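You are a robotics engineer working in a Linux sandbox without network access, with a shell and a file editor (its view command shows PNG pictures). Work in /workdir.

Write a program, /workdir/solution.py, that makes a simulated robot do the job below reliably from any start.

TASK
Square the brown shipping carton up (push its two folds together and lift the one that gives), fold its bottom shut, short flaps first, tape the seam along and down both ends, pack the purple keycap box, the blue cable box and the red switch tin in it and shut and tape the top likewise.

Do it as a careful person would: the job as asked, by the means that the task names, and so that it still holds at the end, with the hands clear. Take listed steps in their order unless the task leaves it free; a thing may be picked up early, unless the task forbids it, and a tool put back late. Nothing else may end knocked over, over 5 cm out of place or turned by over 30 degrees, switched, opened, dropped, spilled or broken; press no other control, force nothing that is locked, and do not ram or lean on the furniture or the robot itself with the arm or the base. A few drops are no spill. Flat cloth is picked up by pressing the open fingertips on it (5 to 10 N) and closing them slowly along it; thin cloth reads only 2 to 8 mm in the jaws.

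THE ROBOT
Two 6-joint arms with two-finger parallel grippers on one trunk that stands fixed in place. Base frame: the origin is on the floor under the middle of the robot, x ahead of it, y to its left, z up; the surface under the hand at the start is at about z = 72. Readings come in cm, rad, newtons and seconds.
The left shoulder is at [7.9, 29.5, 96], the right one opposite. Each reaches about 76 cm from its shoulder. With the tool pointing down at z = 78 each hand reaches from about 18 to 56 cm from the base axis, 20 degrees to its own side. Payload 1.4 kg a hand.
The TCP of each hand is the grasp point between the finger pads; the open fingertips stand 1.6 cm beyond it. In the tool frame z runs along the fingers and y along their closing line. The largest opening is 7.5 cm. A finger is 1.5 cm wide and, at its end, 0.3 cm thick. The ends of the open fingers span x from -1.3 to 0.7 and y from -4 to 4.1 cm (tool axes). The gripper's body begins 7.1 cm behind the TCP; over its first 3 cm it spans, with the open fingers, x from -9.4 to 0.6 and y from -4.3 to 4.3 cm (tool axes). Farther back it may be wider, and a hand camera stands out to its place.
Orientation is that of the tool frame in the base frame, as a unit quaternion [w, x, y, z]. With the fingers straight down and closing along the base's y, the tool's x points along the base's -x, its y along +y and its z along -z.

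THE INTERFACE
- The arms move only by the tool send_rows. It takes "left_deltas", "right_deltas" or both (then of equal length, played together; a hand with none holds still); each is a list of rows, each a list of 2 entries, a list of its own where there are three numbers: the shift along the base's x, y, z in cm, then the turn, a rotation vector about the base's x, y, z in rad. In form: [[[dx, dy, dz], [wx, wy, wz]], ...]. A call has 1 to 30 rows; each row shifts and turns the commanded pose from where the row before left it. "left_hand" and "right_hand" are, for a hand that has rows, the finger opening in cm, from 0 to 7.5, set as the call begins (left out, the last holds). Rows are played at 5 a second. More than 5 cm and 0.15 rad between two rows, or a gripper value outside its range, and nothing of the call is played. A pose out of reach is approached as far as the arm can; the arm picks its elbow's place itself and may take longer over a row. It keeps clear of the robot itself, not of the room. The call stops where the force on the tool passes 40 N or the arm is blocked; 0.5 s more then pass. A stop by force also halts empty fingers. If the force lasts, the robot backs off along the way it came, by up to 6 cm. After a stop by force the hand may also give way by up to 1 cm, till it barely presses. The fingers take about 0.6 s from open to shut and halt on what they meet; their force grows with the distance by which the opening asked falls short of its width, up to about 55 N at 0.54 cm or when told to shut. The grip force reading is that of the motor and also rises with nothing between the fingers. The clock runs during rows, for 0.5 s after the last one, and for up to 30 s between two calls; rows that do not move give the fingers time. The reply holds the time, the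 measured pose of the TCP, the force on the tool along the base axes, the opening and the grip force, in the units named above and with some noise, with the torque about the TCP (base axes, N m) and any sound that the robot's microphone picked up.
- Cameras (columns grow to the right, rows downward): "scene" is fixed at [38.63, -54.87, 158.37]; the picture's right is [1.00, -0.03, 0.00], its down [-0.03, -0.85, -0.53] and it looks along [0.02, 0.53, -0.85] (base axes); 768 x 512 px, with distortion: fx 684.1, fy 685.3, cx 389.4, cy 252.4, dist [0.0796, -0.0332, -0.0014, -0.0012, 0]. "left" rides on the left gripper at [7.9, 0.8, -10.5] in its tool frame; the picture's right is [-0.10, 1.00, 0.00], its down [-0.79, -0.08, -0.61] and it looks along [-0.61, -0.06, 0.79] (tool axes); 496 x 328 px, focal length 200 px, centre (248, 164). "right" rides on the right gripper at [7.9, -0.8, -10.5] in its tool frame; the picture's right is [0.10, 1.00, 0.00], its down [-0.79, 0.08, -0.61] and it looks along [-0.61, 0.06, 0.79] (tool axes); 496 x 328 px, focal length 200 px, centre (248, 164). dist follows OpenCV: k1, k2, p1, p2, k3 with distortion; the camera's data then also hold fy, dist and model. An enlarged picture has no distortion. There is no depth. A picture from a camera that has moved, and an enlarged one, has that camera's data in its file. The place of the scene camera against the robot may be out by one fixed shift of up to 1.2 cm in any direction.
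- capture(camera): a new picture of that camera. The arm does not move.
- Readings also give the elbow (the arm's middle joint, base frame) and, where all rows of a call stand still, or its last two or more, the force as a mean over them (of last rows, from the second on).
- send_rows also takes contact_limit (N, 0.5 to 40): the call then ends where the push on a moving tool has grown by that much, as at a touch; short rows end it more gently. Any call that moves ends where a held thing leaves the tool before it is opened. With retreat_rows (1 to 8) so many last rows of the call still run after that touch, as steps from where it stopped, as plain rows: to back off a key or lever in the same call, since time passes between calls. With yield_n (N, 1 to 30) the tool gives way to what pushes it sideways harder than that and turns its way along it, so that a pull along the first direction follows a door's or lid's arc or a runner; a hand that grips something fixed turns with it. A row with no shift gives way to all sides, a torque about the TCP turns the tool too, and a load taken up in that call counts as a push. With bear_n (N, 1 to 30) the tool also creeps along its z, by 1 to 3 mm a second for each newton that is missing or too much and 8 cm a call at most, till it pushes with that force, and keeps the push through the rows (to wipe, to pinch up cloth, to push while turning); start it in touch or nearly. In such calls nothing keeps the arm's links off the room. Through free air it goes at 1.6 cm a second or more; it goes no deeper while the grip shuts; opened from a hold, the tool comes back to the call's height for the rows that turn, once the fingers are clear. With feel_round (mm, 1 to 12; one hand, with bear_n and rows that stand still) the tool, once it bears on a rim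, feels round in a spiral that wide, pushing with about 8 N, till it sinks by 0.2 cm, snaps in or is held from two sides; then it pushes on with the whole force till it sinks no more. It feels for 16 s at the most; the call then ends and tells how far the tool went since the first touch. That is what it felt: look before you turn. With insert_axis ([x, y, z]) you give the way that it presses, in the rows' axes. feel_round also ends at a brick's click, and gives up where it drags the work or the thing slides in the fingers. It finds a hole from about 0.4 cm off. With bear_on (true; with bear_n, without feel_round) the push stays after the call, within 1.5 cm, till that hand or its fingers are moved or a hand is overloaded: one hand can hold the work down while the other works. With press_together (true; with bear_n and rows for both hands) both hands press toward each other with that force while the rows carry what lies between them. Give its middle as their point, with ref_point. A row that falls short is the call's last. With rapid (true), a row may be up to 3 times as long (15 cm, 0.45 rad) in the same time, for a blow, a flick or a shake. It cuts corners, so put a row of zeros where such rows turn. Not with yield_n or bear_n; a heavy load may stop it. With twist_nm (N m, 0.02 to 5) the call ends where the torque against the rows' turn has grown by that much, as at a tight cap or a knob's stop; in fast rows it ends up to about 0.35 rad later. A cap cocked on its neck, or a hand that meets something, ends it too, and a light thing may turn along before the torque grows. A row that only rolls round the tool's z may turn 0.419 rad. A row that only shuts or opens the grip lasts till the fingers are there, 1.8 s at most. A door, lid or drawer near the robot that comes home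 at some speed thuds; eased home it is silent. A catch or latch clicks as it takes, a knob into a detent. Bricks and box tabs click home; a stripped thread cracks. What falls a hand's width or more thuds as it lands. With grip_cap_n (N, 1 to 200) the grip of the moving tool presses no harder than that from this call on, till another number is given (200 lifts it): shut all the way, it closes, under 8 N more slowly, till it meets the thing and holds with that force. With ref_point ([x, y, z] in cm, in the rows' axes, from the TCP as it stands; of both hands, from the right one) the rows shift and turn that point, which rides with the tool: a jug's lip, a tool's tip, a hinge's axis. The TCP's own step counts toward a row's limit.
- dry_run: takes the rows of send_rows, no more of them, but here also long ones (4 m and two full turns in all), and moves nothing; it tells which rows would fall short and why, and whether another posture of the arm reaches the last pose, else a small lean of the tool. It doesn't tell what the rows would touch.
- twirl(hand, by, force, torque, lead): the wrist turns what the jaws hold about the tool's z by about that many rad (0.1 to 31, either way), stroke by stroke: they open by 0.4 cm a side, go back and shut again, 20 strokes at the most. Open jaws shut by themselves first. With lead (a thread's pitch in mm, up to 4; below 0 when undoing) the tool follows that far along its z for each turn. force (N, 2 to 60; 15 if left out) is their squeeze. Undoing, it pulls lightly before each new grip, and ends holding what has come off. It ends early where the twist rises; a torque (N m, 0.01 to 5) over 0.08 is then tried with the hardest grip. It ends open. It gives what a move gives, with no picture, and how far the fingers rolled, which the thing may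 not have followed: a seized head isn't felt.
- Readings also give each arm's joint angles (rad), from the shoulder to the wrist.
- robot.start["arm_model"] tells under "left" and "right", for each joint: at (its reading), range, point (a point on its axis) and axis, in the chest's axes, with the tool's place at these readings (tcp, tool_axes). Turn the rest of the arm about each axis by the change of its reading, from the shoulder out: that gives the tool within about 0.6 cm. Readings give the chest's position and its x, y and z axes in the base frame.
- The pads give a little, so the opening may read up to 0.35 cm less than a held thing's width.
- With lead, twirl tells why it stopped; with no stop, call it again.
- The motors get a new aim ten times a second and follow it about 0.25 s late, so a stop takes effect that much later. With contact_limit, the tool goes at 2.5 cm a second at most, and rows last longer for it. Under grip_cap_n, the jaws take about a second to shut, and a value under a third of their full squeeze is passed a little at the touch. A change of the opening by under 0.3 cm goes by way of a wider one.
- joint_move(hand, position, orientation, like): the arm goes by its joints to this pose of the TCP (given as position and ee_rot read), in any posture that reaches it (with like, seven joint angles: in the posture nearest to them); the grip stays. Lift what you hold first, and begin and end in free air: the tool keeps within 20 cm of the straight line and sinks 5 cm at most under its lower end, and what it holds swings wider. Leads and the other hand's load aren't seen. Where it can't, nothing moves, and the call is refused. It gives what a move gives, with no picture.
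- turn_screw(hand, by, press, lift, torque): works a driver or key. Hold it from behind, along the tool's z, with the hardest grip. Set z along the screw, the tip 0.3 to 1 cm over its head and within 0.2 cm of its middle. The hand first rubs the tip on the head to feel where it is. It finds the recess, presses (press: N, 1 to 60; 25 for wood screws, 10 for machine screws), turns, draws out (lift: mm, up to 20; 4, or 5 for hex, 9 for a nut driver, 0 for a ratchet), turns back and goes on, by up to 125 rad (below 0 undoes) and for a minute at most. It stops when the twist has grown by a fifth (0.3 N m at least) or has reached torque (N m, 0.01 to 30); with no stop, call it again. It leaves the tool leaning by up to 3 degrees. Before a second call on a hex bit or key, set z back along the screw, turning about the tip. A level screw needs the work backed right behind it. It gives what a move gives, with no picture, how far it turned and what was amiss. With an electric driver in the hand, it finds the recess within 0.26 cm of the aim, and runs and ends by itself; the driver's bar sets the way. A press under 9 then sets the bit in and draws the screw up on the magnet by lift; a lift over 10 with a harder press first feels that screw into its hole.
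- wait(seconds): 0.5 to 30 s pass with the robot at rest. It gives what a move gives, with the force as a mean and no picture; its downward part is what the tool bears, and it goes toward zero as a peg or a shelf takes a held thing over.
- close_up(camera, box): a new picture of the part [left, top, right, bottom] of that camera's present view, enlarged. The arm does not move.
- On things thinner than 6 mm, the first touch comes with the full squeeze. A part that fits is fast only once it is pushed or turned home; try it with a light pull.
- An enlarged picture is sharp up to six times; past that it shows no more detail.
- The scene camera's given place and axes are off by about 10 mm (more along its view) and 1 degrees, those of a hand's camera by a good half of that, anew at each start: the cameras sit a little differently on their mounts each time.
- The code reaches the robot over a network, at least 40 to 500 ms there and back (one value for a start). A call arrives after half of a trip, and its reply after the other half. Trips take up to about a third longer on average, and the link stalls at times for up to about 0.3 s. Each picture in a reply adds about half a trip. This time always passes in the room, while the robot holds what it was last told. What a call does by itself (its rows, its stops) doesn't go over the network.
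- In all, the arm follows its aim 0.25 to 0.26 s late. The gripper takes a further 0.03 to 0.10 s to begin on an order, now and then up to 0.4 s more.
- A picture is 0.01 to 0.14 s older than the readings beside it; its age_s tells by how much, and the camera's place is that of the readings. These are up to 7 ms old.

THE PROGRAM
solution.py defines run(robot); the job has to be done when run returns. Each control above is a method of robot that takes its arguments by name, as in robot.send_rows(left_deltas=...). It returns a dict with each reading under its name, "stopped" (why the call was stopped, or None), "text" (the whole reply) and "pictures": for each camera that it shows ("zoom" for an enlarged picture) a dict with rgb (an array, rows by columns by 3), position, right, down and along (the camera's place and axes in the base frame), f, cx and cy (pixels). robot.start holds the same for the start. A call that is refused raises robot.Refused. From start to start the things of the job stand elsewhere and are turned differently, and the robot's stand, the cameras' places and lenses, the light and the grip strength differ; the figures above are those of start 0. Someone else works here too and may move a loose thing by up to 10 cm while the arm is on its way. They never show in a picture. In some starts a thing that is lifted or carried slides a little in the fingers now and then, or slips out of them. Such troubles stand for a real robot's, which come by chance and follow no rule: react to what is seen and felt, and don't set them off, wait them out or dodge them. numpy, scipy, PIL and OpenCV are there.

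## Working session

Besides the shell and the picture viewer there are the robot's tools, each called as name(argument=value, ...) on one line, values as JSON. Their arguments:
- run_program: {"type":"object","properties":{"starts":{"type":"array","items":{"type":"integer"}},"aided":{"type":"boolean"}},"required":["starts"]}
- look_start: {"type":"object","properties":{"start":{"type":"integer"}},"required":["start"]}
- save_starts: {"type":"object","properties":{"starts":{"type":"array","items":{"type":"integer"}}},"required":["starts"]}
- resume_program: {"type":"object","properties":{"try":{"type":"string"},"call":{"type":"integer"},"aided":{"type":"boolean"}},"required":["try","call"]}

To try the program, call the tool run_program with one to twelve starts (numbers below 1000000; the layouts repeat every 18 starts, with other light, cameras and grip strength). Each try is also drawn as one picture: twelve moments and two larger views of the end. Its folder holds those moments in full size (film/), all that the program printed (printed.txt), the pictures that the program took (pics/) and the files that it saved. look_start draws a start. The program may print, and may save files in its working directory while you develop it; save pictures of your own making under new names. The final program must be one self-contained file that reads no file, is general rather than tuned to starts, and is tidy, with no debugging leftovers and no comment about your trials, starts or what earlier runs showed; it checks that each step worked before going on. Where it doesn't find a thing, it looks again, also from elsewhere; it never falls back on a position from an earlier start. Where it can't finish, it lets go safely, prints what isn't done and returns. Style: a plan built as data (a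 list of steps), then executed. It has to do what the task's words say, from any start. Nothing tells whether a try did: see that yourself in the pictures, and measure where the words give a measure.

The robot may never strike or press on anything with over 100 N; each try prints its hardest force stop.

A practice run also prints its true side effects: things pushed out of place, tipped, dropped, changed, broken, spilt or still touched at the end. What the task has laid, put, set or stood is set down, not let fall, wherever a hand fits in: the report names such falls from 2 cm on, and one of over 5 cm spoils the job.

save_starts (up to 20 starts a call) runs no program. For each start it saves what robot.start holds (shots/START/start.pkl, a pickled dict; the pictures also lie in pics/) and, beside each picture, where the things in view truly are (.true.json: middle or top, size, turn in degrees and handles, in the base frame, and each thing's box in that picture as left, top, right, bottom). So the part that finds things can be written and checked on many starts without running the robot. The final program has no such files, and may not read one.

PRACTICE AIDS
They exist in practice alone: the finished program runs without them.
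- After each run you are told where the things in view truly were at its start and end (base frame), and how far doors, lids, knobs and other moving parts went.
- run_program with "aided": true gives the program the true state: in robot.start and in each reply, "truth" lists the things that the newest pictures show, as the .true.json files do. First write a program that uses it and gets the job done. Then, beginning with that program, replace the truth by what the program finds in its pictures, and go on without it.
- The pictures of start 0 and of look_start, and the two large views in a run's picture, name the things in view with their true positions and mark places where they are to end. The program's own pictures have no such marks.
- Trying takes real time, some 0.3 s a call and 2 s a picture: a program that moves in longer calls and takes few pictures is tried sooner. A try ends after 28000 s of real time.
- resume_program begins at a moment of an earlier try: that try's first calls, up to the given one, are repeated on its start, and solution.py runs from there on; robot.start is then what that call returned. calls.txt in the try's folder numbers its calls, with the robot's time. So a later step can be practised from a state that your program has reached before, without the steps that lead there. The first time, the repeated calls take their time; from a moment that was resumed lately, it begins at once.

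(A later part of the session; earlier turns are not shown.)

```bash
cd /workdir/src; cat e_job.py f_see.py g_items.py h_gun.py i_square.py
```

```text
# ---------------------------------------------------------------- the job

SHELF = vec(38, 28, BOARD)          # round here the things to pack wait, clear of the work on the carton
FOLD_AT = 44, -10, 2                # x, y and turn of the carton for folding its flaps
PACK_AT = 38.5, -1, -4              # the same for packing
TAPING_HOLD = ry(-20) @ rz(180) @ DOWN      # the hand in the axes of the gun while it tapes
ITEMS = (Item('purple keycap box', 'purple', (11.5, 5.2, 3.), -6.),
         Item('blue cable box', 'blue', (9., 5., 3.6), 6.),
         Item('red switch tin', 'red', (5.2, 5.2, 4.2), 0.))


class Job:
    """What is known of the things, and the steps that work on them."""

    def __init__(self, robot):
        self.body = Body(robot)
        self.eyes = Eyes(self.body)
        self.left, self.right = self.body.arms
        self.board = self.carton = self.gun_home = self.bare = self.taken_from = None
        self.gun = Gun(None, None, 0)
        self.items = {item.name: replace(item) for item in ITEMS}

    # ---- getting about

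    def obstacles(self, floor=BOARD + 6, but=None):
        """The carton, all that lies on the table, and whatever stands behind the board."""
        boxes = [(vec(60, 0, floor - 50), np.eye(3), (100, 200, 50))]
        if self.board is not None:
            axes = rz(self.board[2])
            behind = vec(*self.board[:2], BOARD) + axes @ (X * 25 + ry(25) @ (10, 0, 15))
            boxes += [(behind, axes @ ry(25), (10, 24, 15))] + self.carton.boxes()
        things = [thing for thing in (self.gun, *self.items.values()) if thing.x is not None and thing is not but]
        return stack(boxes + [box for thing in things for box in thing.bulk()])

    def go(self, arm, goal, gap=None):
        self.body.travel(arm, goal, self.obstacles(), gap)

    def stand_back(self):
        for arm in sorted(self.body.arms, key=lambda arm: -arm.pose[0][2]):
            self.go(arm, arm.away)

    # ---- calibration

    def viewpoints(self, arm, target, count):
        """Postures that see the target with the wrist in as many different positions as can be."""
        rng, boxes, options = np.random.default_rng(1), self.obstacles(BOARD + 11), []
        for _ in range(4000):
            q = rng.uniform((-1.2, -.2, .7, -.2, -1.2, -1.9), (1.2, 1, 2.3, 1.4, 1.2, 1.9))
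            R = arm.place(q)[1]
            pose = target - R @ (Eyes.SIGHT * rng.uniform(27, 36) + Eyes.LENS), R
            if (R @ Eyes.SIGHT)[2] < -.45 and arm.margin(pose) > .12 and len(options) < 150:
                q = arm.joints(pose)
                if self.body.room(arm, q, boxes) > 2:
                    options.append(q)
        chosen, information = [], np.eye(15)

        def gain(q):
            J, R = arm.jacobian(q), arm.place(q)[1]
            rows = np.block([[J[:3] * 1.75, np.eye(3), R, np.zeros((3, 3))], [J[3:], np.zeros((3, 6)), R]])
            return rows.T @ rows * 25
        for _ in range(min(count, len(options))):
            chosen.append(max(options, key=lambda q: np.linalg.slogdet(information + gain(q))[1]))
            information = information + gain(chosen[-1])
        return sorted(chosen, key=lambda q: q[5])

    def calibrate(self):
        """Find board and flat carton, and from many views of them the errors of joints and cameras."""
        body, eyes = self.body, self.eyes
        rest = {arm: arm.read for arm in body.arms}
        self.stand_back()
        pictures, middle = [eyes.scene()], vec(42, -15, BOARD)
        eyes.learn_grey(pictures, middle)
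        card = plan_view(pictures, 'card', middle, 60, BOARD + 1)
        score, x, y, turn = match(card, middle, rectangle(24.8, 36, 3), range(-60, 120, 3))
        if score < .5:
            raise Trouble('no flat carton in sight')
        plan = np.maximum(plan_view(pictures, 'board', middle, 60, BOARD), card)
        board = match(plan, middle, rectangle(44, 76, 5), range(-12, 13, 2))[1:]

        def model(x):
            self.carton = Carton(*(x[:2] + rz(x[2])[:2, 1] * 7.5), x[2])
            self.board, eyes.scene_error = x[3:6], x[6:12] + np.r_[eyes.overview.given[1][2] * x[12], 0, 0, 0]
            for arm, errors in zip(body.arms, x[13:].reshape(2, 15)):
                arm.zero, arm.mount = np.radians(errors[:6]), errors[9:]
                arm.shift = errors[6:9] + Z * x[12] + arm.chain(rest[arm])[2][0] - arm.chain(rest[arm] + arm.zero)[2][0]
            return self.carton.boxes(), board_rim(*self.board), [eyes.true_pose(picture) for picture in fitted]
        guess = np.r_[x, y, turn, board, np.zeros(37)]
        arm_spread = [.6, .6, .8, 4, 1.7, .7] + [.4] * 3 + [.4, .4, .6, .5, .5, .5]
        spread = np.diag([2, 2, 3, 2.5, 3, 3, .9, .9, 1.3, .8, .8, .8, .3] + arm_spread * 2)
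        fitted = pictures
        state = fit_edges(model, guess, spread, fitted)
        model(state.x)
        views = []
        for arm in body.arms:
            lags = [arm.friction]
            for q in self.viewpoints(arm, self.carton.centre, 8):
                self.body.travel(arm, arm.place(q), self.obstacles(BOARD + 9), 7.5)
                lags.append(arm.lag * arm.slip)
                views.append(eyes.hand(arm))
            arm.friction = np.clip(np.mean(lags, axis=0), .003, .03)
            self.go(arm, arm.away)
        eyes.learn_grey(views, vec(*self.board[:2], BOARD))
        for picture in views:
            fitted = [picture]
            fit = fit_edges(model, state.x, state.spread * 1.15, fitted, spans=(36, 8), pitch=1.5)
            if fit.share > .6:
                state, pictures = fit, pictures + [picture]
        fitted = pictures
        fit = fit_edges(model, guess, spread, fitted, spans=(8, 6), start=state.x)
        model(fit.x)
        DEBUG_CAL(self, fit, pictures)
        if fit.share < .6 or min(sum(p.camera == arm.name for p in pictures) for arm in body.arms) < 4:
            raise Trouble('the cameras do not agree on where the carton lies')
        for arm in body.arms:
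            arm.want = arm.place(arm.q)

    # ---- finding things

    def pictures(self, point, width):
        """Pictures of the cameras that have a point in view."""
        def shows(arm):
            p, R = arm.pose
            way = (point - p) @ R - Eyes.LENS
            return norm(way) < 50 and unit(way) @ Eyes.SIGHT > .6
        return [self.eyes.scene(point, width)] + [self.eyes.hand(arm) for arm in self.body.arms if shows(arm)]

    def inside_board(self, points):
        return ((22, 38) - np.abs((np.atleast_2d(points)[:, :2] - self.board[:2]) @ rz(self.board[2])[:2, :2])).min(1)

    def ground(self, place):
        """The height from the board's top at which a thing rests."""
        return float(np.interp(self.inside_board(place)[0], (-4, -.3, 0), (-.9, -.1, 0)))

    def spot(self, thing, pictures, middle, reach):
        """Look for an item or the gun round a place in these pictures; tells whether it is there."""
        plan = plan_view(pictures, thing.tone, middle, reach, BOARD + (4.5 if thing is self.gun else 2.5))
        if thing is self.gun:
            places = [match(plan, middle, gun_shape, range(0, 360, 6))[1:]]
        else:
            places = [place for place in blobs(plan, middle, thing.size[0] * thing.size[1])
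                      if box_gap(np.array([[*place[:2], BOARD + 3, 0]]), stack(self.gun.bulk())) > 2]
        if thing.x is not None:
            places.insert(0, (thing.x, thing.y, thing.turn))

        def shape(x):
            return replace(thing, x=x[0], y=x[1], turn=x[2], lean=x[3:]).boxes()
        fits = [self.eyes.locate(shape, np.r_[place, self.ground(place), 0, 0], (1, 1, 7, .07, 1, 1), pictures,
                                 tone=thing.tone, spans=(28, 7), pitch=.5) for place in places]
        best = max(fits, key=lambda fit: fit.share * min(fit.count, 40), default=None)
        DEBUG_SPOT(thing, best)
        if best is None or best.share < .6 or best.count < 20:
            return False
        (thing.x, thing.y, thing.turn), thing.lean = best.x[:3], best.x[3:]
        return True

    def peer(self, arm, point):
        """A hand's picture of a point from high up, on the arm's own side of it."""
        out = point - arm.base
        R = rz(bearing(out)) @ ry(-np.clip((norm(out[:2]) - 45) * 1.2, -10, 30)) @ DOWN
        self.go(arm, (point - R @ (Eyes.SIGHT * 34 + Eyes.LENS), R), 7.5)
        return self.eyes.hand(arm)

    def find(self, thing):
        """Locate an item or the gun: where it was last seen, else all over the board. Gives how far it had moved."""
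        known = thing.x is not None
        last = thing.centre if known else vec(*self.board[:2], BOARD) + Y * (-28 if thing is self.gun else 28)
        if not (known and self.spot(thing, self.pictures(last, 60), last, 24)):
            arm = self.right if thing is self.gun else self.left
            for point in last, last + X * 8, last - X * 8, last - Y * arm.sign * 20, last - Y * arm.sign * 35:
                if self.spot(thing, [self.peer(arm, point), self.eyes.scene()], point, 32):
                    break
            else:
                raise Trouble(f'the {thing.name} is not to be seen')
        return norm(thing.centre - last)

    def survey(self):
        """Find the gun, the things to pack and the bare table left of the work."""
        self.find(self.gun)
        self.go(self.right, self.right.away)
        middle = vec(*self.board[:2], BOARD) + Y * 30
        pictures = [self.eyes.scene(middle, 80)] + [self.peer(self.left, at) for at in (SHELF, SHELF + X * 14, middle + X * 8)]
        for item in self.items.values():
            if not self.spot(item, pictures, middle, 32):
                self.find(item)
        self.bare = cv2.medianBlur(plan_view(pictures, 'bare', SHELF, 30, BOARD - .5), 5)
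        keep('survey', *pictures)

    def silhouette_search(self, picture):
        """The place and turn, far round the last known ones, at which the carton best covers the brown in a picture."""
        carton = self.carton
        brown = cv2.resize((picture.tones['card'] - .5) * picture.free, None, fx=.2, fy=.2, interpolation=cv2.INTER_AREA)
        signs = np.mgrid[-1:2:2, -1:2:2, -1:2:2].reshape(3, -1).T
        origin = vec(carton.x, carton.y, 0)
        corners = np.vstack([centre + (signs * half) @ axes.T for centre, axes, half in carton.boxes()]) - origin

        def cover(change):
            mask = np.zeros_like(brown)
            pixels = picture.project(corners @ rz(change[2]).T + origin + (*change[:2], 0)) / 5
            cv2.fillConvexPoly(mask, cv2.convexHull(np.rint(pixels).astype('int32')), 1)
            return (mask * brown).sum()
        return max(np.mgrid[-14:15:2, -14:15:2, -36:37:12].reshape(3, -1).T, key=cover) + (carton.x, carton.y, carton.turn)

    def see_carton(self, flaps=0., corner=1.5):
        """Locate the carton, with so much doubt about the angles of flaps and corner. Gives how far it had moved."""
        carton, before = self.carton, self.carton.centre

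        def shaped(x):
            return replace(carton, x=x[0], y=x[1], turn=x[2], corner=x[3], flaps=x[4:8], lean=x[8:])
        for attempt in range(3):
            if attempt == 2:
                self.stand_back()
            pictures = self.pictures(before, 90 if attempt else 62)
            place = self.silhouette_search(pictures[0]) if attempt else carton.place
            loose = (8 if attempt else 2) * (carton.stance != 'lying') + .5
            fit = self.eyes.locate(lambda x: shaped(x).boxes(), np.r_[place, carton.corner, carton.flaps, 0, 0, 0],
                                   np.r_[1.2, 1.2, 5, corner, np.broadcast_to(flaps, 4) + loose, .15, .3, .3], pictures)
            DEBUG_CARTON(shaped(fit.x), fit, pictures)
            if fit.share > (.7, .67, .6)[attempt] and fit.count > 30:
                self.carton = shaped(fit.x)
                return self.carton.off(carton.place)
        raise Trouble('the carton is not as it should be')

    def reach(self, goals, gap):
        """Bring the hands to poses, one after the other."""
        body = self.body
        for arm in sorted(goals, key=lambda arm: -body.apart(arm, arm.joints(goals[arm]))):
            if body.apart(arm, arm.joints(goals[arm])) < 0:
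                self.go(body.other(arm), body.other(arm).away)
            self.go(arm, goals[arm], gap[arm] if isinstance(gap, dict) else gap)

    def approach(self, look, hovers, gap):
        """Bring the hands to hovers() and look again, until the thing has stayed where it was."""
        self.reach(hovers(), gap)
        for _ in range(4):
            moved = look()
            self.reach(hovers(), gap)
            if moved < 1.5:
                return
        raise Trouble('the thing does not stay where it is')

    # ---- picking and placing the things to pack

    def surroundings(self, item):
        """What a hand must not touch while it handles an item."""
        return self.obstacles(BOARD - 1.5, item)

    def fits(self, arm, pose, boxes, gap, spare=0):
        """Whether the hand can be at a pose, and come to it from above."""
        return all(arm.margin(at) > .02 + spare / 8 and self.body.room(arm, arm.joints(at), boxes, gap) > .4 + spare / 2
                   for at in (pose, (pose[0] + Z * 3, pose[1])))

    @staticmethod
    def holding(item, grasp):
        """The hand's pose for a grasp: its turn, its leans along and across the item, its offset and its depth."""
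        turn, along, across, offset, depth = grasp
        axes = rz(item.turn * (not item.round) + turn)
        return tip(item.centre + axes @ (-offset, 0, item.size[2] / 2 - depth), axes @ rx(across) @ ry(along) @ DOWN)[:2]

    def packing_grasps(self, item):
        """Shallow grasps near one end with the camera raised, with which the hand fits into the carton."""
        return [(turn, 4, 0, max(item.size[0] / 2 - 2.6, 0), 1.7) for turn in range(0, 360, 30 if item.round else 180)]

    def any_grasps(self, item):
        return sorted(((turn, along, across, 0, 2.2) for turn in range(0, 360, 30 if item.round else 180)
                       for along in range(-40, 31, 10) for across in (0, -8, 8, -16, 16, -24, 24, -32, 32)),
                      key=lambda grasp: abs(grasp[1]) + 6 * abs(grasp[2]))

    def usable(self, item, grasps, spare=0):
        boxes = self.surroundings(item)
        return (grasp for grasp in grasps if self.fits(self.left, self.holding(item, grasp), boxes, 7.5, spare))

    def pick(self, item, grasps):
        """Take an item with the left hand and lift it a little. Gives the grasp that was used."""
        arm, body = self.left, self.body

        def hovers():
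            nonlocal grasp
            grasp = next(self.usable(item, grasps, .5), None) or next(self.usable(item, grasps), None)
            if grasp is None:
                raise Trouble(f'no way to take the {item.name}')
            p, R = self.holding(item, grasp)
            return {arm: (p - R[:, 2] * back, R)}
        grasp = None
        for back in 7, 3.8:
            self.approach(lambda: self.find(item), hovers, 7.5)
        p, R = self.holding(item, grasp)
        body.move({arm: (p - R[:, 2] * 2.8, R)})
        body.settle(arm)
        body.move({arm: (p, R)}, step=.5)
        body.shut(arm, 24)
        self.check_grip(arm, item.size[1], item.name)
        ball = item.size[2] / 2
        spots = np.mgrid[-1:2, -1:2:2, 0:1].reshape(3, -1).T * (vec(*item.size) / 2 - ball) @ rz(item.turn).T + item.centre
        arm.load = 1., (item.centre - p) @ R, np.c_[(spots - p) @ R, np.full(6, ball)]
        self.taken_from = p, R
        body.move({arm: (p - R[:, 2] * 6, R)}, step=1.5)
        self.check_grip(arm, item.size[1], item.name)
        return grasp

    def put_down(self, p, R):
        """Set down what the left hand holds, with the hand at this pose."""
        arm, body = self.left, self.body
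        body.travel(arm, (p + Z * 6, R), self.obstacles(BOARD + 3.5))
        body.move({arm: (p + Z * 1.5, R)}, step=1.5)
        body.move({arm: (p, R, -Z * 2)}, step=.4)
        arm.load = None
        body.grip(arm, 7.5)
        body.move({arm: (p - R[:, 2] * 8, R)})

    def check_grip(self, arm, width, name, give=.7):
        if not -give < arm.gap - width < 1.2:
            raise Trouble(f'the {name} is not in the hand')

    def shelf_places(self, item):
        """Level, bare places clear of the work where an item can wait and be taken for packing, nearest first."""
        others = stack([box for other in self.items.values() if other is not item for box in other.boxes()])
        options = sorted(np.mgrid[26:53:2, 20:42:1.5, 0:360:90].reshape(3, -1).T,
                         key=lambda place: norm(place[:2] - (item.x, item.y)) / 3 - abs(place[0] - SHELF[0]))
        for x, y, turn in options:
            points = np.mgrid[-1:1.1:.25, -1:1.1:.5, 0:1].reshape(3, -1).T * item.size / 2 @ rz(turn).T + (x, y, BOARD)
            inside = self.inside_board(points)
            cells = np.rint(((points - (x, y, 0)) * 1.3 + (x, y, 0) - SHELF)[:, :2] * 3).astype(int) + len(self.bare) // 2
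            level, on_board = inside.max() < -1, np.median(inside) > 1.8
            cluttered = (self.bare[tuple(cells.T)] < .05) & (inside < -2)
            if (level or on_board) and (points.min(0)[:2] > (self.board[0] - 21, 19)).all() and cluttered.mean() < .05 \
                    and box_gap(np.c_[points + Z, np.zeros(len(points))], others) > 3.5:
                yield dict(x=x, y=y, turn=turn, lean=vec(-.9 * level, 0, 0))

    def ready(self, item, spare=0):
        """Whether an item lies clear of the work and can be taken for packing."""
        edge = min(centre[1] - np.abs(axes[1]) @ half for centre, axes, half in item.boxes())
        return edge > 17 and any(self.usable(item, self.packing_grasps(item), spare))

    def set_aside(self, item):
        """Move an item to where it is out of the way and can be taken for packing."""
        arm = self.left
        turn, along, across, offset, depth = self.pick(item, self.any_grasps(item))
        boxes, before, load = self.surroundings(item), dict(vars(item)), arm.load
        arm.load = None
        for place in self.shelf_places(replace(item)):
            vars(item).update(place)
            p, R = self.holding(item, (turn + place['turn'] * item.round, along, across / 2, offset, depth))
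            if self.fits(arm, (p, R), boxes, 7.5) and arm.margin((p, R)) > .1 and self.ready(item, 1):
                break
        else:
            vars(item).update(before)
            p, R = self.holding(item, (turn, along, across, offset, depth))
        arm.load = load
        self.put_down(p, R)
        self.find(item)

    def make_room(self):
        """Set the things to pack aside, the nearest first."""
        for item in sorted(self.items.values(), key=lambda item: item.x):
            if not self.ready(item):
                self.set_aside(item)
        for item in self.items.values():
            if not self.ready(item):
                raise Trouble(f'the {item.name} could not be set aside')
        self.stand_back()

    # ---- the tape gun

    def gun_grasp(self, gun, hold):
        return gun.centre + rz(gun.turn) @ Gun.GRIP, rz(gun.turn) @ hold

    def grasp_gun(self, hold):
        """Shut the right hand on the gun's handle, with this orientation in the gun's axes."""
        arm, body = self.right, self.body

        def hovers():
            p, R = self.gun_grasp(self.gun, hold)
            return {arm: (p + Z * 8, R)}
        self.approach(lambda: self.find(self.gun), hovers, 6)
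        p, R = self.gun_grasp(self.gun, hold)
        body.move({arm: (p + Z * 4, R)}, step=2)
        body.move({arm: (p, R)}, step=1.2)
        body.settle(arm)
        body.shut(arm)
        self.check_grip(arm, 2.1, Gun.name)

    def slide_gun(self, target):
        """Slide and turn the lying gun to another place."""
        arm, body = self.right, self.body

        def way(hold):
            a, b = (vec(gun.x, gun.y, gun.turn) for gun in (self.gun, target))
            return [self.gun_grasp(Gun(*place), hold) for place in np.linspace(a, b, 8)]
        hold = max((ry(lean) @ DOWN for lean in (0, -10, -20)), key=lambda hold: min(.15, *map(arm.margin, way(hold))))
        self.grasp_gun(hold)
        poses = way(hold)
        body.move({arm: [(p + Z * .5, R, Z * 2) for p, R in poses] + poses[-1:]})
        self.gun = replace(target)
        body.grip(arm, 6)
        body.move({arm: arm.by(Z * 10)})
        if self.find(self.gun) > 3 or abs(wrap(self.gun.turn - target.turn)) > 12:
            raise Trouble('the tape gun did not go where it should')

    def turn_gun(self):
        """Lay the gun aside, turned so that the hand can take it with the camera toward its nose."""
        home = self.gun_home = self.gun_home or replace(self.gun)
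        options = [Gun(np.clip(home.x, 38, 43), home.y - 5, turn) for turn in range(45, 100, 5)]
        self.slide_gun(max(options, key=lambda gun: min(.2, self.right.margin(self.gun_grasp(gun, TAPING_HOLD)))))

    def return_gun(self):
        self.slide_gun(self.gun_home)

    # ---- opening the carton

    def feel_board(self, fingers):
        """Lower the fingertips, whose goals fingers(height) gives, onto the board. Gives the heights that they read there."""
        body = self.body
        body.move(fingers(1.5), step=2)
        body.settle(*body.arms)
        body.move({arm: tip(p + 1.6 * R[:, 2], R, -Z * 3) for arm, (p, R, _) in fingers(0).items()}, step=.3)
        return {arm: arm.tip[2] - BOARD for arm in body.arms}

    def place_flat(self):
        """Slide the flat carton between two fingertips to where both arms reach it well, one fold facing each."""
        body, end = self.body, vec(41, max(self.board[1], -18), 0)
        target = Carton(*(end + Y * 7.5))
        edge = Y * 18.6 if abs(self.carton.turn) < 30 else X * 12.9 * np.sign(self.carton.turn)

        def where():
            return np.r_[self.carton.centre[:2], self.carton.turn]

        def fingers(place, out, up, force=0):
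            goals = {}
            for arm in body.arms:
                way = rz(place[2]) @ unit(edge) * arm.sign
                point = vec(*place[:2], BOARD + floor[arm] + up) + way * (norm(edge) + out)
                reach = point - arm.base
                R = rx(-8 * arm.sign) @ rz(bearing(reach)) @ ry(-np.clip((norm(reach[:2]) - 40) * 1.8, 0, 50)) @ DOWN
                goals[arm] = tip(point, R, -way * force)
            return goals
        if self.carton.off(target.place) < 4.5 and abs(self.carton.turn) < 7:
            return
        floor = dict.fromkeys(body.arms, 0)
        self.approach(self.see_carton, lambda: fingers(where(), 1.5, 7), 0)
        start = where()
        floor = self.feel_board(lambda up: fingers(start, 1.5, up))
        body.both([fingers(start, 1.5, .3), fingers(start, 0, .3, 2), fingers(start, 0, .3, 8)], step=.5)
        say('clamped', *floor.values(), *[self.carton.local(arm.tip) for arm in body.arms])
        body.both([fingers(place, 0, .9, 8) for place in np.linspace(start, end, 14)]
                  + [fingers(end, 0, .7), fingers(end, 1.5, .9), fingers(end, 1.5, 9)], step=1)
        self.carton = replace(target)
        if self.see_carton() > 4.5 or abs(self.carton.turn) > 7:
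            raise Trouble('the flat carton did not go to its place')

    def square(self):
        """Push the two folds together, lift the right one, and fold the tube past square so that it stays open."""
        body, left, right = self.body, self.left, self.right

        def stop(up, lean=35, push=(0, 0, 0)):
            axes = self.carton.axes
            return tip(vec(*self.carton.at(0, 11.5, 0)[:2], BOARD + up), axes @ rx(-lean) @ DOWN, axes @ push)

        def pusher(out, up, force=0):
            axes = self.carton.axes
            return tip(vec(*self.carton.at(0, -26 - out, 0)[:2], BOARD + up), axes @ DOWN, axes @ Y * force)

        def squeeze(force, up):
            body.move({left: stop(floor[left], push=(0, -.8 * force, -4)), right: pusher(-1.6, floor[right] + up, force)},
                      step=.5, hold=2)
            say(round(force), carton.local(left.tip), carton.local(right.tip), right.felt(right.tip), '%.2f' % right.lag[4], truth()[:40])

        def lifter(angle, force):
            spoke = vec(0, -cos(angle), sin(angle))
            fold = vec(0, -10.6, .3) + spoke * 15.4
            R = carton.axes @ ry(-min(angle, 90) / 3) @ rx(-min(angle, 100) / 3.6) @ DOWN
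            push = carton.axes @ unit(unit(fold - (0, 11.5, 0)) * .8 + spoke * .2) * -force
            return tip(carton.at(*fold) + R[:, 2] * min(2, 1 + angle / 40) - R[:, 1] * .6 + push * .11, R, push)

        def swing(*arc):
            body.both([{left: stop(floor[left], 35 + angle / 6, (0, -.8 * lifter(angle, force)[2][1], -2)),
                        right: lifter(angle, force)} for angle, force in arc], step=.6)
            say(arc[-1], norm(left.tip - right.tip), carton.local(left.tip), truth()[:40])
        self.see_carton()
        self.place_flat()
        self.approach(self.see_carton, lambda: {left: stop(7), right: pusher(1.5, 7)}, 0)
        carton = self.carton
        floor = self.feel_board(lambda up: {left: stop(up), right: pusher(1.5, up)})
        body.move({right: [pusher(1.5, floor[right] + .25), pusher(0, floor[right] + .2, 4)]}, step=.5)
        for force, up in (10, .3), (18, 1.2), (24, 1.2):
            squeeze(force, up)
        force += np.clip((MOST_LAG - abs(right.lag[4])) * 55, 0, 7)
        squeeze(force, 1.2)
        swing((10, force - 3), (15, 22), (20, 20), (30, 17), (45, 12), (65, 7))
        if norm(left.tip - right.tip) > 33.3:
            swing((45, 7), (30, 7), (15, 7), (5, 7), (5, 0))
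            raise Trouble('the folds did not give')
        swing((90, 4), (105, 3))
        body.move({left: left.by(vec(0, 12, 14))})
        body.move({right: [lifter(angle, 3) for angle in (112, 120, 127, 133)]}, step=.8)
        body.call('wait', seconds=15)
        say(truth())
        body.move({right: [lifter(angle, 0) for angle in (125, 115, 105, 97, 90, 82)]}, step=.8)
        body.move({right: right.by(vec(0, -2.5, 4))}, step=1)
        carton.corner = 92
        self.see_carton(corner=8)
        if abs(self.carton.corner - 90) > 20:
            raise Trouble('the carton did not open')

    def stand(self):
        """Tip the tube up by a bottom flap and stand it on its top flaps."""
        body, arm = self.body, self.right

        def hook(pivot, axes, tilt, inward, out, lean=-48):
            return tip(pivot + axes @ ry(tilt) @ (inward - 24.8, 0, 15.5 + out), axes @ ry(lean) @ rz(90) @ DOWN)

        def lying(tilt, inward, out, lower=2):
            carton = self.carton
            pivot = carton.at(12.4, 15 * cos(carton.corner), 0) + carton.axes @ ry(42) @ Z * lower
            return hook(pivot, carton.axes, tilt, inward, out)

        def standing(tilt, inward, lift=0):
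            axes = self.carton.axes
            return hook(vec(FOLD_AT[0], self.carton.y, BOARD + lift) - axes[:, 0] * 7.8, axes, tilt, inward, 0, -20)
        self.approach(self.see_carton, lambda: {arm: lying(0, -2.5, 5)}, 4)
        body.move({arm: [lying(0, -2.5, 5), lying(0, -2.5, -3), lying(0, 2.5, -3), lying(10, 3.2, -2), lying(20, 3.8, -1.4),
                         lying(30, 4.3, -.8), lying(42, 5, 0)]}, step=1.2)
        body.move({arm: lying(42, 5, 0, 0)}, {arm: 0}, step=.6, hold=3)
        say('pinch', arm.gap, truth())
        body.move({arm: [arm.by(Z * 2), standing(70, 5, 2)]}, step=1.5)
        body.move({arm: standing(70, 5)}, step=.7)
        say('70', truth())
        body.grip(arm, 2.5)
        body.move({arm: [standing(tilt, 4) for tilt in (75, 80, 85, 90)]}, step=.8)
        body.move({arm: arm.by(vec(-1, 0, 7), ry(-10))})
        self.carton = Carton(FOLD_AT[0], self.carton.y, self.carton.turn, 'standing', 97)
        self.see_carton(corner=8)
```

```bash
cd /workdir/src; cat j_flaps.py k_tape.py l_pack.py m_plan.py dbg.py
```

```text
    # ---- folding the upper flaps

    def panels(self, *without):
        """The board and the carton but for some of its upper flaps."""
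        boxes = [box for k, box in enumerate(self.carton.boxes()) if (k - 1) / 3 not in without]
        return stack(boxes + [(vec(60, 0, BOARD - 50), np.eye(3), (100, 200, 50))])

    def ease(self, arm, goals, boxes, gap):
        """How well an arm keeps from its joints' ends and from boxes along a way."""
        margin = min(map(arm.margin, goals))
        if margin < -.15:
            return margin * 10
        return min(margin * 10, *(self.body.room(arm, arm.joints(goal), boxes, gap) for goal in goals))

    def on_flap(self, i, angle, reach, shift, R):
        """Fingertips on a flap at an angle (None: as it stands), so far from its hinge and shifted along that.

        R is the hand's orientation on the upright flap.
        """
        middle, axis, _ = self.carton.hinge(i)
        fold = spin(axis * (self.carton.flaps[i] if angle is None else angle))
        return tip(middle + fold @ Z * reach + shift, fold @ R)

    def carry_by_ends(self, place):
        """Pinch both upright short flaps, and by them bring the carton to a place and true its corners."""
        body = self.body

        def pinches(carton, up):
            goals = {}
            for arm, i in (self.left, LEFT_END), (self.right, RIGHT_END):
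                middle, axis, _ = carton.hinge(i)
                goals[arm] = tip(middle + Z * (4.5 + up), frame(Z, axis * arm.sign) @ ry(-25) @ DOWN)
            return goals
        self.approach(lambda: self.see_carton(corner=4), lambda: pinches(self.carton, 6), 5)
        start, end = self.carton, replace(self.carton, x=place[0], y=place[1], turn=place[2], corner=90)
        body.move(pinches(start, 4))
        body.settle(*body.arms)
        body.move(pinches(start, 0), step=1.5)
        body.move({}, dict.fromkeys(body.arms, 0), hold=4)
        say('ends', self.left.gap, self.right.gap, truth())
        for arm in body.arms:
            self.check_grip(arm, CARD, 'short flap', .2)
        a, b = (vec(carton.x, carton.y, carton.turn, carton.corner) for carton in (start, end))
        stages = [pinches(replace(start, x=x, y=y, turn=turn, corner=corner), .8) for x, y, turn, corner in np.linspace(a, b, 6)]
        stages.append(pinches(end, 0))
        body.both(stages, step=1, turn=3)
        say('past', truth())
        body.move({}, dict.fromkeys(body.arms, 4), hold=3)
        body.move(pinches(end, 6))
        self.carton = end
        if self.see_carton(corner=4) > 3 or abs(self.carton.corner - 90) > 9:
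            raise Trouble('the carton does not stand square in its place')

    def have_at(self, place):
        """See that the carton stands at a place."""
        self.see_carton(5)
        if self.carton.off(place) > 3.5:
            loose = self.carton.stance == 'standing' and self.carton.flaps[[LEFT_END, RIGHT_END]].min() < 20
            (self.carry_by_ends if loose else self.slide_carton)(place)

    def crease(self, i):
        """Pinch a short flap and bend it in, so that it stays leaning."""
        body, arm = self.body, self.right

        def way(pitch, shift, stages):
            across = self.carton.hinge(i)[1] * (1 if i == LEFT_END else -1)
            return [self.on_flap(i, angle, reach, across * shift, frame(Z, across) @ ry(pitch) @ DOWN) for angle, reach in stages]
        above, pinch, bend = (None, 10), (None, 5), [(angle, 5) for angle in (13, 27, 40, 54)]
        back, off = [(40, 5), (27, 5)], (27, 11)
        self.have_at(FOLD_AT)
        self.go(self.left, self.left.away)
        boxes = self.panels(i)
        style = max(((pitch, shift) for pitch in (0, -10, -20, -30, -38) for shift in (-2, 0, 2)),
                    key=lambda option: self.ease(arm, way(*option, [above, pinch, *bend, off]), boxes, 3.5))
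        say('crease', arm.name, style, self.ease(arm, way(*style, [above, pinch, *bend, off]), boxes, 3.5))
        self.approach(lambda: self.see_carton(np.eye(4)[i] * 5), lambda: {arm: way(*style, [above])[0]}, 3.5)
        body.move({arm: way(*style, [above, pinch])}, step=1.5)
        body.shut(arm)
        self.check_grip(arm, CARD, 'short flap', .2)
        body.move({arm: way(*style, bend)}, turn=4.5, hold=15)
        say(truth())
        body.move({arm: way(*style, back)})
        body.grip(arm, 3.5)
        body.move({arm: way(*style, [off])})
        self.carton.flaps[i] = 27

    def fold_ends(self):
        """Press both short flaps down at once, well past level so that they stay nearly shut."""
        body = self.body

        def fingers(angle, off=.7, reach=6, force=0):
            carton, goals = self.carton, {}
            for arm, i in (self.left, LEFT_END), (self.right, RIGHT_END):
                middle, axis, inward = carton.hinge(i)
                fold = spin(axis * angle)
                R = carton.axes @ ry(-5) @ rx(-arm.sign * np.interp(angle, (0, 60), (32, 42))) @ rz(-90 * arm.sign) @ DOWN
                goals[arm] = tip(middle + fold @ (Z * reach - inward * (off + .3)), R, fold @ inward * force * ramp(angle, 10, 40))
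            return goals

        def sweep(angles, force, step):
            body.both([fingers(angle, force=force) for angle in angles], step=step, hold=2)
        self.approach(lambda: self.see_carton((5, 0, 5, 0)), lambda: fingers(0, 3, 11), 7.5)
        body.move(fingers(0, 1.5))
        body.settle(*body.arms)
        for angles in (10, 20, 30, 40), (50, 60), (75, 90), (105, 118):
            sweep(angles, 5.5, .8)
            say(angles[-1], truth(), *[arm.felt(arm.tip) for arm in body.arms])
        body.call('wait', seconds=10)
        sweep((100, 80, 60), 0, 1.2)
        body.move({arm: arm.by(self.carton.axes @ (0, 8 * arm.sign, 7)) for arm in body.arms})
        self.carton.flaps[[LEFT_END, RIGHT_END]] = 72
        self.see_carton((10, 0, 10, 0))
        if self.carton.flaps[[LEFT_END, RIGHT_END]].min() < 50:
            raise Trouble('a short flap did not fold')

    def side_pinch(self, i, angle, depth=3.2):
        """The left hand on the left end of a long flap."""
        along = self.carton.axes[:, 1]
        return self.on_flap(i, angle, 5, along * (10.2 - depth), frame(-Z * cos(79) - along * sin(79), -Z))

    def fold_side(self, i):
        """Pinch a long flap and fold it over the short ones, which the other hand holds down if need be."""
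        body, left, right = self.body, self.left, self.right

        def presser(up, force=0):
            return tip(self.carton.at(-.5, 0, up), self.carton.axes @ ry(-30) @ DOWN, -Z * force)
        self.approach(lambda: self.see_carton(np.eye(4)[i] * 5), lambda: {left: self.side_pinch(i, None, -4)}, 3.5)
        body.move({left: self.side_pinch(i, None, -2)})
        body.settle(left)
        body.move({left: self.side_pinch(i, None)}, step=1.5)
        body.shut(left)
        say('pinch', left.gap, truth())
        self.check_grip(left, CARD, 'long flap', .2)
        first = self.carton.flaps[[FAR_SIDE, NEAR_SIDE]].max() < 20
        if first:
            self.go(right, presser(12), 7.5)
            body.move({right: presser(4)})
            body.settle(right)
            body.move({right: presser(-.8, 2)}, step=1)
            say('held', truth())
        body.move({left: [self.side_pinch(i, angle) for angle in (15, 30, 45)]}, turn=4.5)
        say(45, truth())
        if first:
            body.move({right: [right.by(self.carton.axes @ shift) for shift in ((-2, 0, 12), (0, -18, 12))]})
        body.move({left: [self.side_pinch(i, angle) for angle in (60, 78)]}, turn=4.5)
        self.carton.flaps[[LEFT_END, RIGHT_END, i]] = 86, 86, 43
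        self.go(right, right.away)
        body.call('wait', seconds=20)
        say(78, truth())
        body.move({left: [self.side_pinch(i, angle) for angle in (60, 43)]})
        body.grip(left, 2.5)
        body.move({left: self.side_pinch(i, 43, -4)})
        self.see_carton(np.eye(4)[i] * 6)
        if self.carton.flaps[i] < 30:
            raise Trouble('a long flap did not fold')

    # ---- taping

    def taping_place(self):
        """Where the carton's seam can be run along with the gun while the other hand holds it."""
        return 45.2, max(-16, self.gun.y + 27), 45

    def roller_goal(self, across, along, up, nose, push=(0, 0, 0)):
        """The right hand's goal for the gun's roller at a point of the carton, the nose turned ahead from straight down."""
        axes, roller = self.carton.axes, self.carton.at(across, along, up)
        G = axes @ rx(nose) @ frame(-X, -Z)
        p, force = roller + G @ (Gun.GRIP - Gun.ROLLER), axes @ push
        return p, G @ TAPING_HOLD, np.r_[force, np.cross((roller - p) / 100, force)]

    def roller(self):
        p, R = self.right.pose
        return p + R @ TAPING_HOLD.T @ (Gun.ROLLER - Gun.GRIP)

    def hold_shut(self):
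        """Press both long flaps down with the left hand's fingers astride the seam."""
        body, arm = self.body, self.left

        def fingers(up, force=0):
            return tip(self.carton.at(0, 6.5, up), self.carton.axes @ ry(-5) @ rx(-40) @ rz(-90) @ DOWN, -Z * force)
        self.approach(lambda: self.see_carton((0, 4, 0, 4)), lambda: {arm: fingers(9)}, 7.5)
        body.move({arm: fingers(7)})
        body.settle(arm)
        for up, gap, force in (4, 7.5, 3), (2, 7.5, 9), (.8, 7.5, 12), (.3, 4, 10):
            body.move({arm: fingers(up, force)}, {arm: gap}, step=.6)
            say(up, self.carton.local(arm.tip), arm.felt(arm.tip), truth())
        if self.carton.local(arm.tip)[2] > 1.5:
            raise Trouble('the long flaps did not shut')
        self.carton.flaps[:] = 90

    def take_gun(self):
        body, arm = self.body, self.right
        self.grasp_gun(TAPING_HOLD)
        arm.load = 4.2, (vec(-.25, -1.3, 0) - Gun.GRIP) @ TAPING_HOLD, carry(Gun.BALLS, -Gun.GRIP @ TAPING_HOLD, TAPING_HOLD.T)
        body.move({arm: arm.by(Z * 12)}, step=1.5)
        self.check_grip(arm, 2.1, Gun.name)

    def put_gun(self):
        body, arm = self.body, self.right
        p, R = self.gun_grasp(self.gun, TAPING_HOLD)
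        self.go(arm, (p + Z * 10, R))
        body.move({arm: (p + Z * 2.5, R)}, step=2)
        body.move({arm: (p, R)}, step=.4)
        arm.load = None
        body.move({arm: (p, R)})
        body.grip(arm, 6)
        body.move({arm: (p + Z * 10, R)})

    def tape(self):
        """Run one strip up the right end, along the seam and down the left end, and pull it off the roll."""
        body, left, right, carton = self.body, self.left, self.right, self.carton
        across = 0

        def roll(along, up, nose, push_along=0, push_up=0, gain=.5):
            nonlocal across
            n = len(body.heard)
            body.move({right: self.roller_goal(across, along, up, nose, (0, push_along, push_up))}, step=1.2)
            at = carton.local(self.roller())
            across = np.clip(across - gain * at[0], -1.5, 1.5)
            say('%.1f %.1f %d' % (along, up, nose), at, (right.felt(self.roller()) @ carton.axes).round(), *body.heard[n:])
            return at[1:]
        self.go(right, self.roller_goal(0, -15.5, -6.3, 15))
        roll(-14, -6.3, 15, gain=1)
        wall = roll(-11.8, -6.3, 15, 5.5)[0]
        for up in -4.3, -2.3, -.4:
            roll(wall, up, 15, 5.5)
        for up, force in (-.4, 3), (.2, 3), (.2, 1.8), (.7, 1.8), (1.2, 1.8), (1.6, 1.8), (2, 1.8), (2.3, 2.2), (2.6, 2.6):
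            along = roll(wall, up, 15, force)[0]
            if along > wall + 1.1:
                break
        else:
            raise Trouble('the roller did not get over the edge')
        up = 1.3
        for along in np.linspace(max(along, wall + 2), .5, 5):
            up = roll(along, up, 15, .5, -7)[1]
        say(truth()); keep('mid', self.eyes.scene(carton.centre), self.eyes.hand(left), self.eyes.hand(right))
        R = rz(-90) @ ry(-70) @ rz(40) @ DOWN
        body.move({left: [left.by(carton.axes @ shift) for shift in ((0, 2, 3), (12, 2, 6))]})
        self.go(left, tip(carton.at(10, 2, 4), R), 0)
        body.move({left: tip(carton.at(5.3, 2, 2), R)})
        body.settle(left)
        body.move({left: tip(carton.at(5.3, 2, .5), R, -Z * 12)}, step=1)
        st(left); keep('held', self.eyes.scene(carton.centre), self.eyes.hand(left))
        for along, nose in (3, 0), (5, -25), (7, -52):
            up = roll(along, up, nose, 0, -6)[1]
        for aim in np.arange(8.8, 14, .8):
            top = up
            along, up = roll(aim, top, nose, 0, -5)
            if up < top - .8:
                break
        along = roll(along, top - 2, nose, -2)[0]
        for down in 2, 3.5, 5, 6.5, 7.8:
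            along = roll(along, top - down, nose, -5.5)[0]
        roll(along + 2, top - 7, nose)
        say(truth()); keep('end', self.eyes.scene(carton.centre), self.eyes.hand(right))
        roll(15, 0, -45)
        roll(14, 7, -20)
        body.move({left: [left.by(Z * 3), left.by(vec(0, 15, 8))]})

    def seal(self):
        """Tape the flaps shut and look whether the strip lies on the seam and on both ends."""
        self.have_at(self.taping_place())
        self.take_gun()
        self.hold_shut()
        self.tape()
        self.put_gun()
        DEBUG_TAPE(self)

    # ---- moving the carton between both hands

    def clamp(self, place, height, force, out=0, roll=0):
        """Goals with the open left fingers and the shut right ones on the end walls of a carton at a place."""
        axes, lean = rz(place[2]), np.interp(roll, (0, 60, 90, 120, 180), (35, 0, 0, -30, -38))
        holds = {self.left: axes @ ry(roll) @ rx(lean) @ frame(-Y, -Z), self.right: rz(-15) @ rx(-35) @ frame(Y, Z) @ rz(-135)}
        return {arm: tip(vec(*place[:2], BOARD + height) + axes[:, 1] * arm.sign * (10.9 + out), R, -axes[:, 1] * arm.sign * force)
                for arm, R in holds.items()}

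    def close_in(self, height):
        """Bring both hands lightly against the end walls."""
        body = self.body
        self.approach(self.see_carton, lambda: self.clamp(self.carton.place, height, 0, 3.5), {self.left: 7.5, self.right: 0})
        body.move(self.clamp(self.carton.place, height, 0, 1))
        body.settle(*body.arms)
        body.move(self.clamp(self.carton.place, height, 8), step=.5)

    def slide_carton(self, place):
        """Slide the carton to a place once its short flaps keep it square."""
        height = 11 if self.carton.stance == 'standing' else 5.5
        self.close_in(height)
        self.body.both([self.clamp(at, height, 8) for at in np.linspace(self.carton.place, place, 8)]
                       + [self.clamp(place, height, 0), self.clamp(place, height, 0, 3.5)], step=1.2, turn=4)
        self.carton.x, self.carton.y, self.carton.turn = place
        if self.see_carton() > 3:
            raise Trouble('the carton did not slide to its place')

    def turn_over(self):
        """Clamp the carton between its end walls, lift it, roll it over with the left hand and set it on its bottom."""
        body, left, right = self.body, self.left, self.right

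        def through(*stages):
            body.both([self.clamp(*stage) for stage in stages], step=1.2, turn=5)
            say(stages[-1][1:], truth()[:45], (left.tip - right.tip) @ rz(stages[-1][0][2]), left.felt(left.tip), right.felt(right.tip))
        self.slide_carton((43, -8, 0))
        self.close_in(10.8)
        place = self.carton.place
        through((place, 10.8, 14))
        through((place, 15.5, 14))
        for a in range(0, 180, 60):
            through(*[(place, 15.5, 14, 0, roll) for roll in range(a + 15, a + 61, 15)])
            keep('roll', self.eyes.scene(self.carton.centre, 70))
        through((PACK_AT, 9, 14, 0, 180), (PACK_AT, 6.3, 14, 0, 180))
        through((PACK_AT, 6.3, 0, 0, 180), (PACK_AT, 7, 0, 4, 180))
        self.carton = Carton(*PACK_AT, 'upright', 90)
        self.see_carton(3)

    # ---- packing

    def way_in(self, item, depth):
        """The left hand's poses from above the flaps down to an item's place, each as clear of the card as can be."""
        arm, carton, boxes = self.left, self.carton, stack(self.carton.boxes()[0::3] + self.carton.boxes()[1::3])
        lowest = max(BOARD + 3.5, BOARD + 1.6 + item.size[2] - depth) - carton.at(0, 0, 0)[2]

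        def pose(up, across, pitch):
            low = ramp(up, lowest + 10, lowest + 3)
            return tip(carton.at(across, item.slot * (.5 + low / 2), up),
                       carton.axes @ rx(12 * np.sign(item.slot) * low) @ ry(pitch) @ DOWN)
        way, last = [], vec(-3.5, 4)
        for up in np.linspace(lowest, 12.5, 10):
            last = max(last + np.mgrid[-1:1.1:1 / 3, -9:4:3].reshape(2, -1).T,
                       key=lambda option: min(self.ease(arm, [pose(up, *option)], boxes, 6), 1.6) - norm((option - last) / (30, 150)))
            way.append(pose(up, *last))
        return way[::-1]

    def packed(self, item, picture):
        """Whether a picture from above shows an item's colour through the carton's mouth."""
        points = np.array([self.carton.at(a, b, item.size[2] - 9.1) for a in np.arange(-7, 7.1, .5) for b in np.arange(-10, 10.1, .5)])
        area = picture.sample(picture.tones[item.tone] * picture.free, picture.project(points)).sum() / 4
        say(item.tone, area)
        return area > 5

    def pack(self, name):
        """Take an item and set it down in its place in the carton."""
        item, arm, body = self.items[name], self.left, self.body
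        self.have_at(PACK_AT)
        self.go(self.right, self.right.away)
        if not self.ready(item):
            self.set_aside(item)
        depth = self.pick(item, self.packing_grasps(item))[4]
        self.approach(self.see_carton, lambda: {arm: self.way_in(item, depth)[0]}, None)
        way = self.way_in(item, depth)
        self.check_grip(arm, item.size[1], item.name)
        body.move({arm: way[0]})
        body.settle(arm)
        body.move({arm: way[:-1]}, step=1.2)
        body.move({arm: way[-1]}, step=.4)
        st(arm, G['T'].get(name, {}).get('centre'))
        arm.load = None
        body.grip(arm, item.size[1] + .9)
        body.move({arm: way[::-1]}, step=2)
        picture = self.peer(arm, self.carton.centre)
        keep('in', picture)
        if not self.packed(item, picture):
            raise Trouble(f'the {name} is not in the carton')
        del self.items[name]

    # ---- after a step has failed

    def let_go(self):
        """Take the push off both hands, back them out of the work and lay down what they hold."""
        body = self.body
        body.move({arm: arm.pose for arm in body.arms})
        for arm in body.arms:
            if arm.gap < 1.2:
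                arm.load = None
            if self.body.room(arm, arm.q, self.obstacles()) < 2:
                if arm.gap < 3 and not arm.load:
                    body.grip(arm, 4)
                body.move({arm: self.way_out(arm)}, step=1.5)
        if self.right.load:
            self.put_gun()
        if self.left.load:
            self.put_down(*self.taken_from)
        self.stand_back()

    def way_out(self, arm):
        """Short steps that take a hand ever farther from what is round it."""
        boxes, way = self.obstacles(BOARD), [arm.want]
        shifts = [unit(shift) * 2 for shift in np.mgrid[-1:2, -1:2, 0:2].reshape(3, -1).T if shift.any()]
        for _ in range(5):
            p, R = way[-1]
            way.append(max(((p + shift, R) for shift in [-R[:, 2] * 2, *shifts]),
                           key=lambda pose: min(self.ease(arm, [pose], boxes, None), 3) - (pose[0] - p) @ R[:, 2] / 3))
        return way[1:]


# ---------------------------------------------------------------- the plan

def closing(side):
    return [(f'bend the left short flap of the {side} in', Job.crease, LEFT_END),
            (f'bend the right short flap of the {side} in', Job.crease, RIGHT_END),
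            (f'fold the short flaps of the {side} shut', Job.fold_ends),
            (f'fold the far long flap of the {side}', Job.fold_side, FAR_SIDE),
            (f'fold the near long flap of the {side}', Job.fold_side, NEAR_SIDE),
            (f'tape the {side}', Job.seal)]


PLAN = [('find the flat carton', Job.calibrate),
        ('find the tape gun and the things to pack', Job.survey),
        ('make room on the board', Job.make_room),
        ('lay the tape gun ready', Job.turn_gun),
        ('square the carton up', Job.square),
        ('stand the carton bottom up', Job.stand),
        ('true the corners', Job.carry_by_ends, FOLD_AT),
        *closing('bottom'),
        ('turn the carton over', Job.turn_over),
        *[(f'pack the {item.name}', Job.pack, item.name) for item in ITEMS],
        *closing('top'),
        ('put the tape gun back', Job.return_gun),
        ('take the hands away', Job.stand_back)]


def attempt(job, name, action, *arguments):
    """Do one step, with up to three tries. Tells whether it worked."""
    failures = Trouble, job.body.robot.Refused
    for _ in range(3):
        try:
            action(job, *arguments)
            return True
        except failures as trouble:
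            print(f'Could not {name}: {trouble}')
            DEBUG_TROUBLE(job)
        for _ in range(3):
            try:
                job.let_go()
                break
            except failures as trouble:
                print(f'Could not let go: {trouble}')
    return False


def run(robot):
    job = Job(robot)
    for done, step in enumerate(PLAN):
        if not attempt(job, *step):
            print('Not done:', '; '.join(name for name, *_ in PLAN[done:]))
            return
    print('The carton is packed and taped.')
import pickle, base64, time, zlib
from PIL import Image
np.set_printoptions(precision=1,suppress=True,linewidth=190)
G=dict(n=0,k=0,T={},fresh=set(),last=None)
def DEBUG_FIT(pics,uv,sup,kinds): G['last']=(pics,uv,sup,kinds)
def overlay():
    pics,uvs,sup,kinds=G['last']; out=[]; k=0
    for pic,uv in zip(pics,uvs):
        im=(pic.rgb*(.65+.35*pic.free[...,None])).astype('uint8')
        for p in np.clip(uv,-99,9999):
            cv2.circle(im,tuple(np.rint(p*4).astype(int).tolist()),int(im.shape[1]/100),((0,255,0) if kinds[k] else (0,255,255)) if sup[k]>.4 else ((255,0,0) if kinds[k] else (255,0,255)),-1,shift=2); k+=1
        out.append(im)
    return out
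def keep(name,*ims):
    for im in ims or overlay():
        G['k']+=1; Image.fromarray(getattr(im,'rgb',im)).save('v%03d_%s.jpg'%(G['k'],name),quality=90)
def DEBUG_CAL(job,fit,pics):
    say('cal',len(pics),'%.2f'%fit.share,fit.x[:6],fit.x[13:19],fit.x[28:34],truth()[:28])
_call=Body.call
def call(self,name,**k):
    G['n']+=1; r=_call(self,name,**k); G['r']=r
    if 'truth' in r:
        G['fresh']=set()
        for t in r['truth']:
            n=t['name'].replace('brown shipping carton','c'); G['T'][n]=t; G['fresh'].add(n)
    if name=='send_rows':
        extra=[l for l in r['text'].split('\n') if not l.startswith(('clock','left_','right_','chest','stops so far','left joints allow','right joints allow','heard: rip'))]
        if extra: print('  [%d]'%G['n'],' | '.join(extra)[:300])
    return r
Body.call=call
def truth():
    T=G['T']; o=[]
    if 'c' not in T or 'c back wall' not in T: return ''
    f=lambda n:'' if n in G['fresh'] else '?'
    g=lambda n:('%d%s'%(T[n]['now'],f(n)) if n in T else '-')
    return 'T%s %s %d t%d w%s b %s t %s'%(f('c')+f('c back wall'),(vec(*T['c']['centre'])+T['c back wall']['centre'])/2,wrap(T['c']['yaw']+90,180),T['c']['tilt'],g('c back wall'),*[' '.join(g('c %s %s flap'%(w,e)) for w in('right','back','left','front')) for e in('bottom','top')])
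def say(*a): print('#%d'%G['n'],*a)
def st(arm,tag=''): say(tag,arm.name[0],arm.pose[0],'err',arm.pose[0]-arm.want[0],np.degrees(rotvec(arm.pose[1]@arm.want[1].T)).round(0),'felt',arm.felt(arm.tip),'gap',arm.gap)
def flat(o): return {k:v for k,v in o.__dict__.items() if k not in('body','eyes','left','right','robot','arms')}
class P(pickle.Pickler):
    def persistent_id(s,o): return o.__name__ if isinstance(o,type) and globals().get(o.__name__) is o else None
class U(pickle.Unpickler):
    def persistent_load(s,n): return globals()[n]
def dump(name,o):
    with open(name,'wb') as f: P(f).dump(o)
def save(job,tag):
    ov=job.eyes.overview; ov.rgb=ov.chroma=ov.free=None; ov.light=np.zeros(ov.light.shape,'uint8')
    dump('state_%s.pkl'%tag,([flat(o) for o in(job,job.eyes,job.body,job.left,job.right)],G['n'],G['T'])); say('SAVED',tag,'%ds'%time.process_time())
def begin(robot):
    if 'BLOB' not in globals(): return Job(robot)
    import io
    ds,G['n'],G['T']=U(io.BytesIO(zlib.decompress(base64.b64decode(BLOB)))).load()
    job,eyes,body,l,r=os_=[c.__new__(c) for c in(Job,Eyes,Body,Arm,Arm)]
    for o,d in zip(os_,ds): o.__dict__.update(d)
    job.body=eyes.body=body; job.eyes=eyes; job.left=body.left=l; job.right=body.right=r; body.arms=(l,r); body.robot=robot
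    body.call('wait',seconds=.5); return job
def DEBUG_SPOT(thing,fit):
    t=G['T'].get(thing.name,G['T'].get('red '+thing.name,{}))
    if fit is None: say('spot',thing.name,'none'); return
    bad=fit.share<.75 or (t and norm(fit.x[:2]-vec(*t['centre'][:2])-(rz(t['yaw'])[:2,:2]@(3.25,.78) if 'gun' in thing.name else 0))>1.1)
    if bad or G.get('v'): say('spot',thing.name[:4],fit.x,'%.2f'%fit.share,fit.count,t.get('centre'),t.get('yaw')); keep(thing.name[:4])
def DEBUG_CARTON(c,fit,pics):
    say('see',c.centre,'%d w%d'%(c.turn,c.corner),c.flaps.round(),'%.2f'%fit.share,fit.count,truth()); keep('c%d'%G['n'])
def view(job,arm,point,d,up=Z,dist=22):
    best=None
    for a in range(-180,180,15):
        R=frame(-unit(d),up)@rz(a)@frame(Eyes.SIGHT,X).T; g=point-R@(Eyes.SIGHT*dist+Eyes.LENS),R
        m=min(arm.margin(g)*10,job.body.room(arm,arm.joints(g),job.obstacles()))
        if best is None or m>best[0]: best=m,g
    job.go(arm,best[1],7.5); p=job.eyes.hand(arm); keep('tape',p); job.go(arm,arm.away); return p
def DEBUG_TAPE(job):
    job.stand_back(); job.see_carton(3); c=job.carton
    out=[job.eyes.scene(c.at(0,-2,-3),40)]
    out.append(view(job,job.left,c.at(0,10.5,-3),c.axes@(0,1,.9))); out.append(view(job,job.right,c.at(0,-10.5,-3),c.axes@(-.7,-.7,.7)))
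    keep('tape',out[0]); dump('tape%d.pkl'%G['n'],(c,[(p.camera,p.rgb,p.f,p.centre,p.pose,p.free.astype('uint8'),job.eyes.grey[p.camera]) for p in out]))
def DEBUG_TROUBLE(job):
    import traceback,sys
    e=sys.exc_info()[1]; G.setdefault('tr',[]).append('#%d %s %s'%(G['n'],str(e)[:90],[(f.name,f.lineno) for f in traceback.extract_tb(e.__traceback__)[1:4]]))
    say('TROUBLE',G['tr'][-1],truth()); keep('fail%d'%G['n'],job.eyes.scene(vec(42,-10,BOARD),90),*map(job.eyes.hand,job.body.arms))
    if len(G['tr'])>=G.get('max',5): raise RuntimeError('too many troubles')
def steps(robot,first=0,last=99):
    import builtins,io
    log=open('log.txt','w'); real=builtins.print
    globals()['print']=lambda *a,**k:real(*a,file=log,flush=True)
    marks=[]
    try:
        job=G['job']=begin(robot)
        for i,step in list(enumerate(PLAN))[first:last+1]:
            say('STEP',i,step[0])
            if not attempt(job,*step): real('GAVE UP',i,step[0]); break
            save(job,str(i)); marks.append('%d:%d'%(i,G['n']))
    finally:
        globals()['print']=real; real(*marks[-2:],'clock',G['r'].get('clock'),truth()); [real(t) for t in G.get('tr',[])]
```

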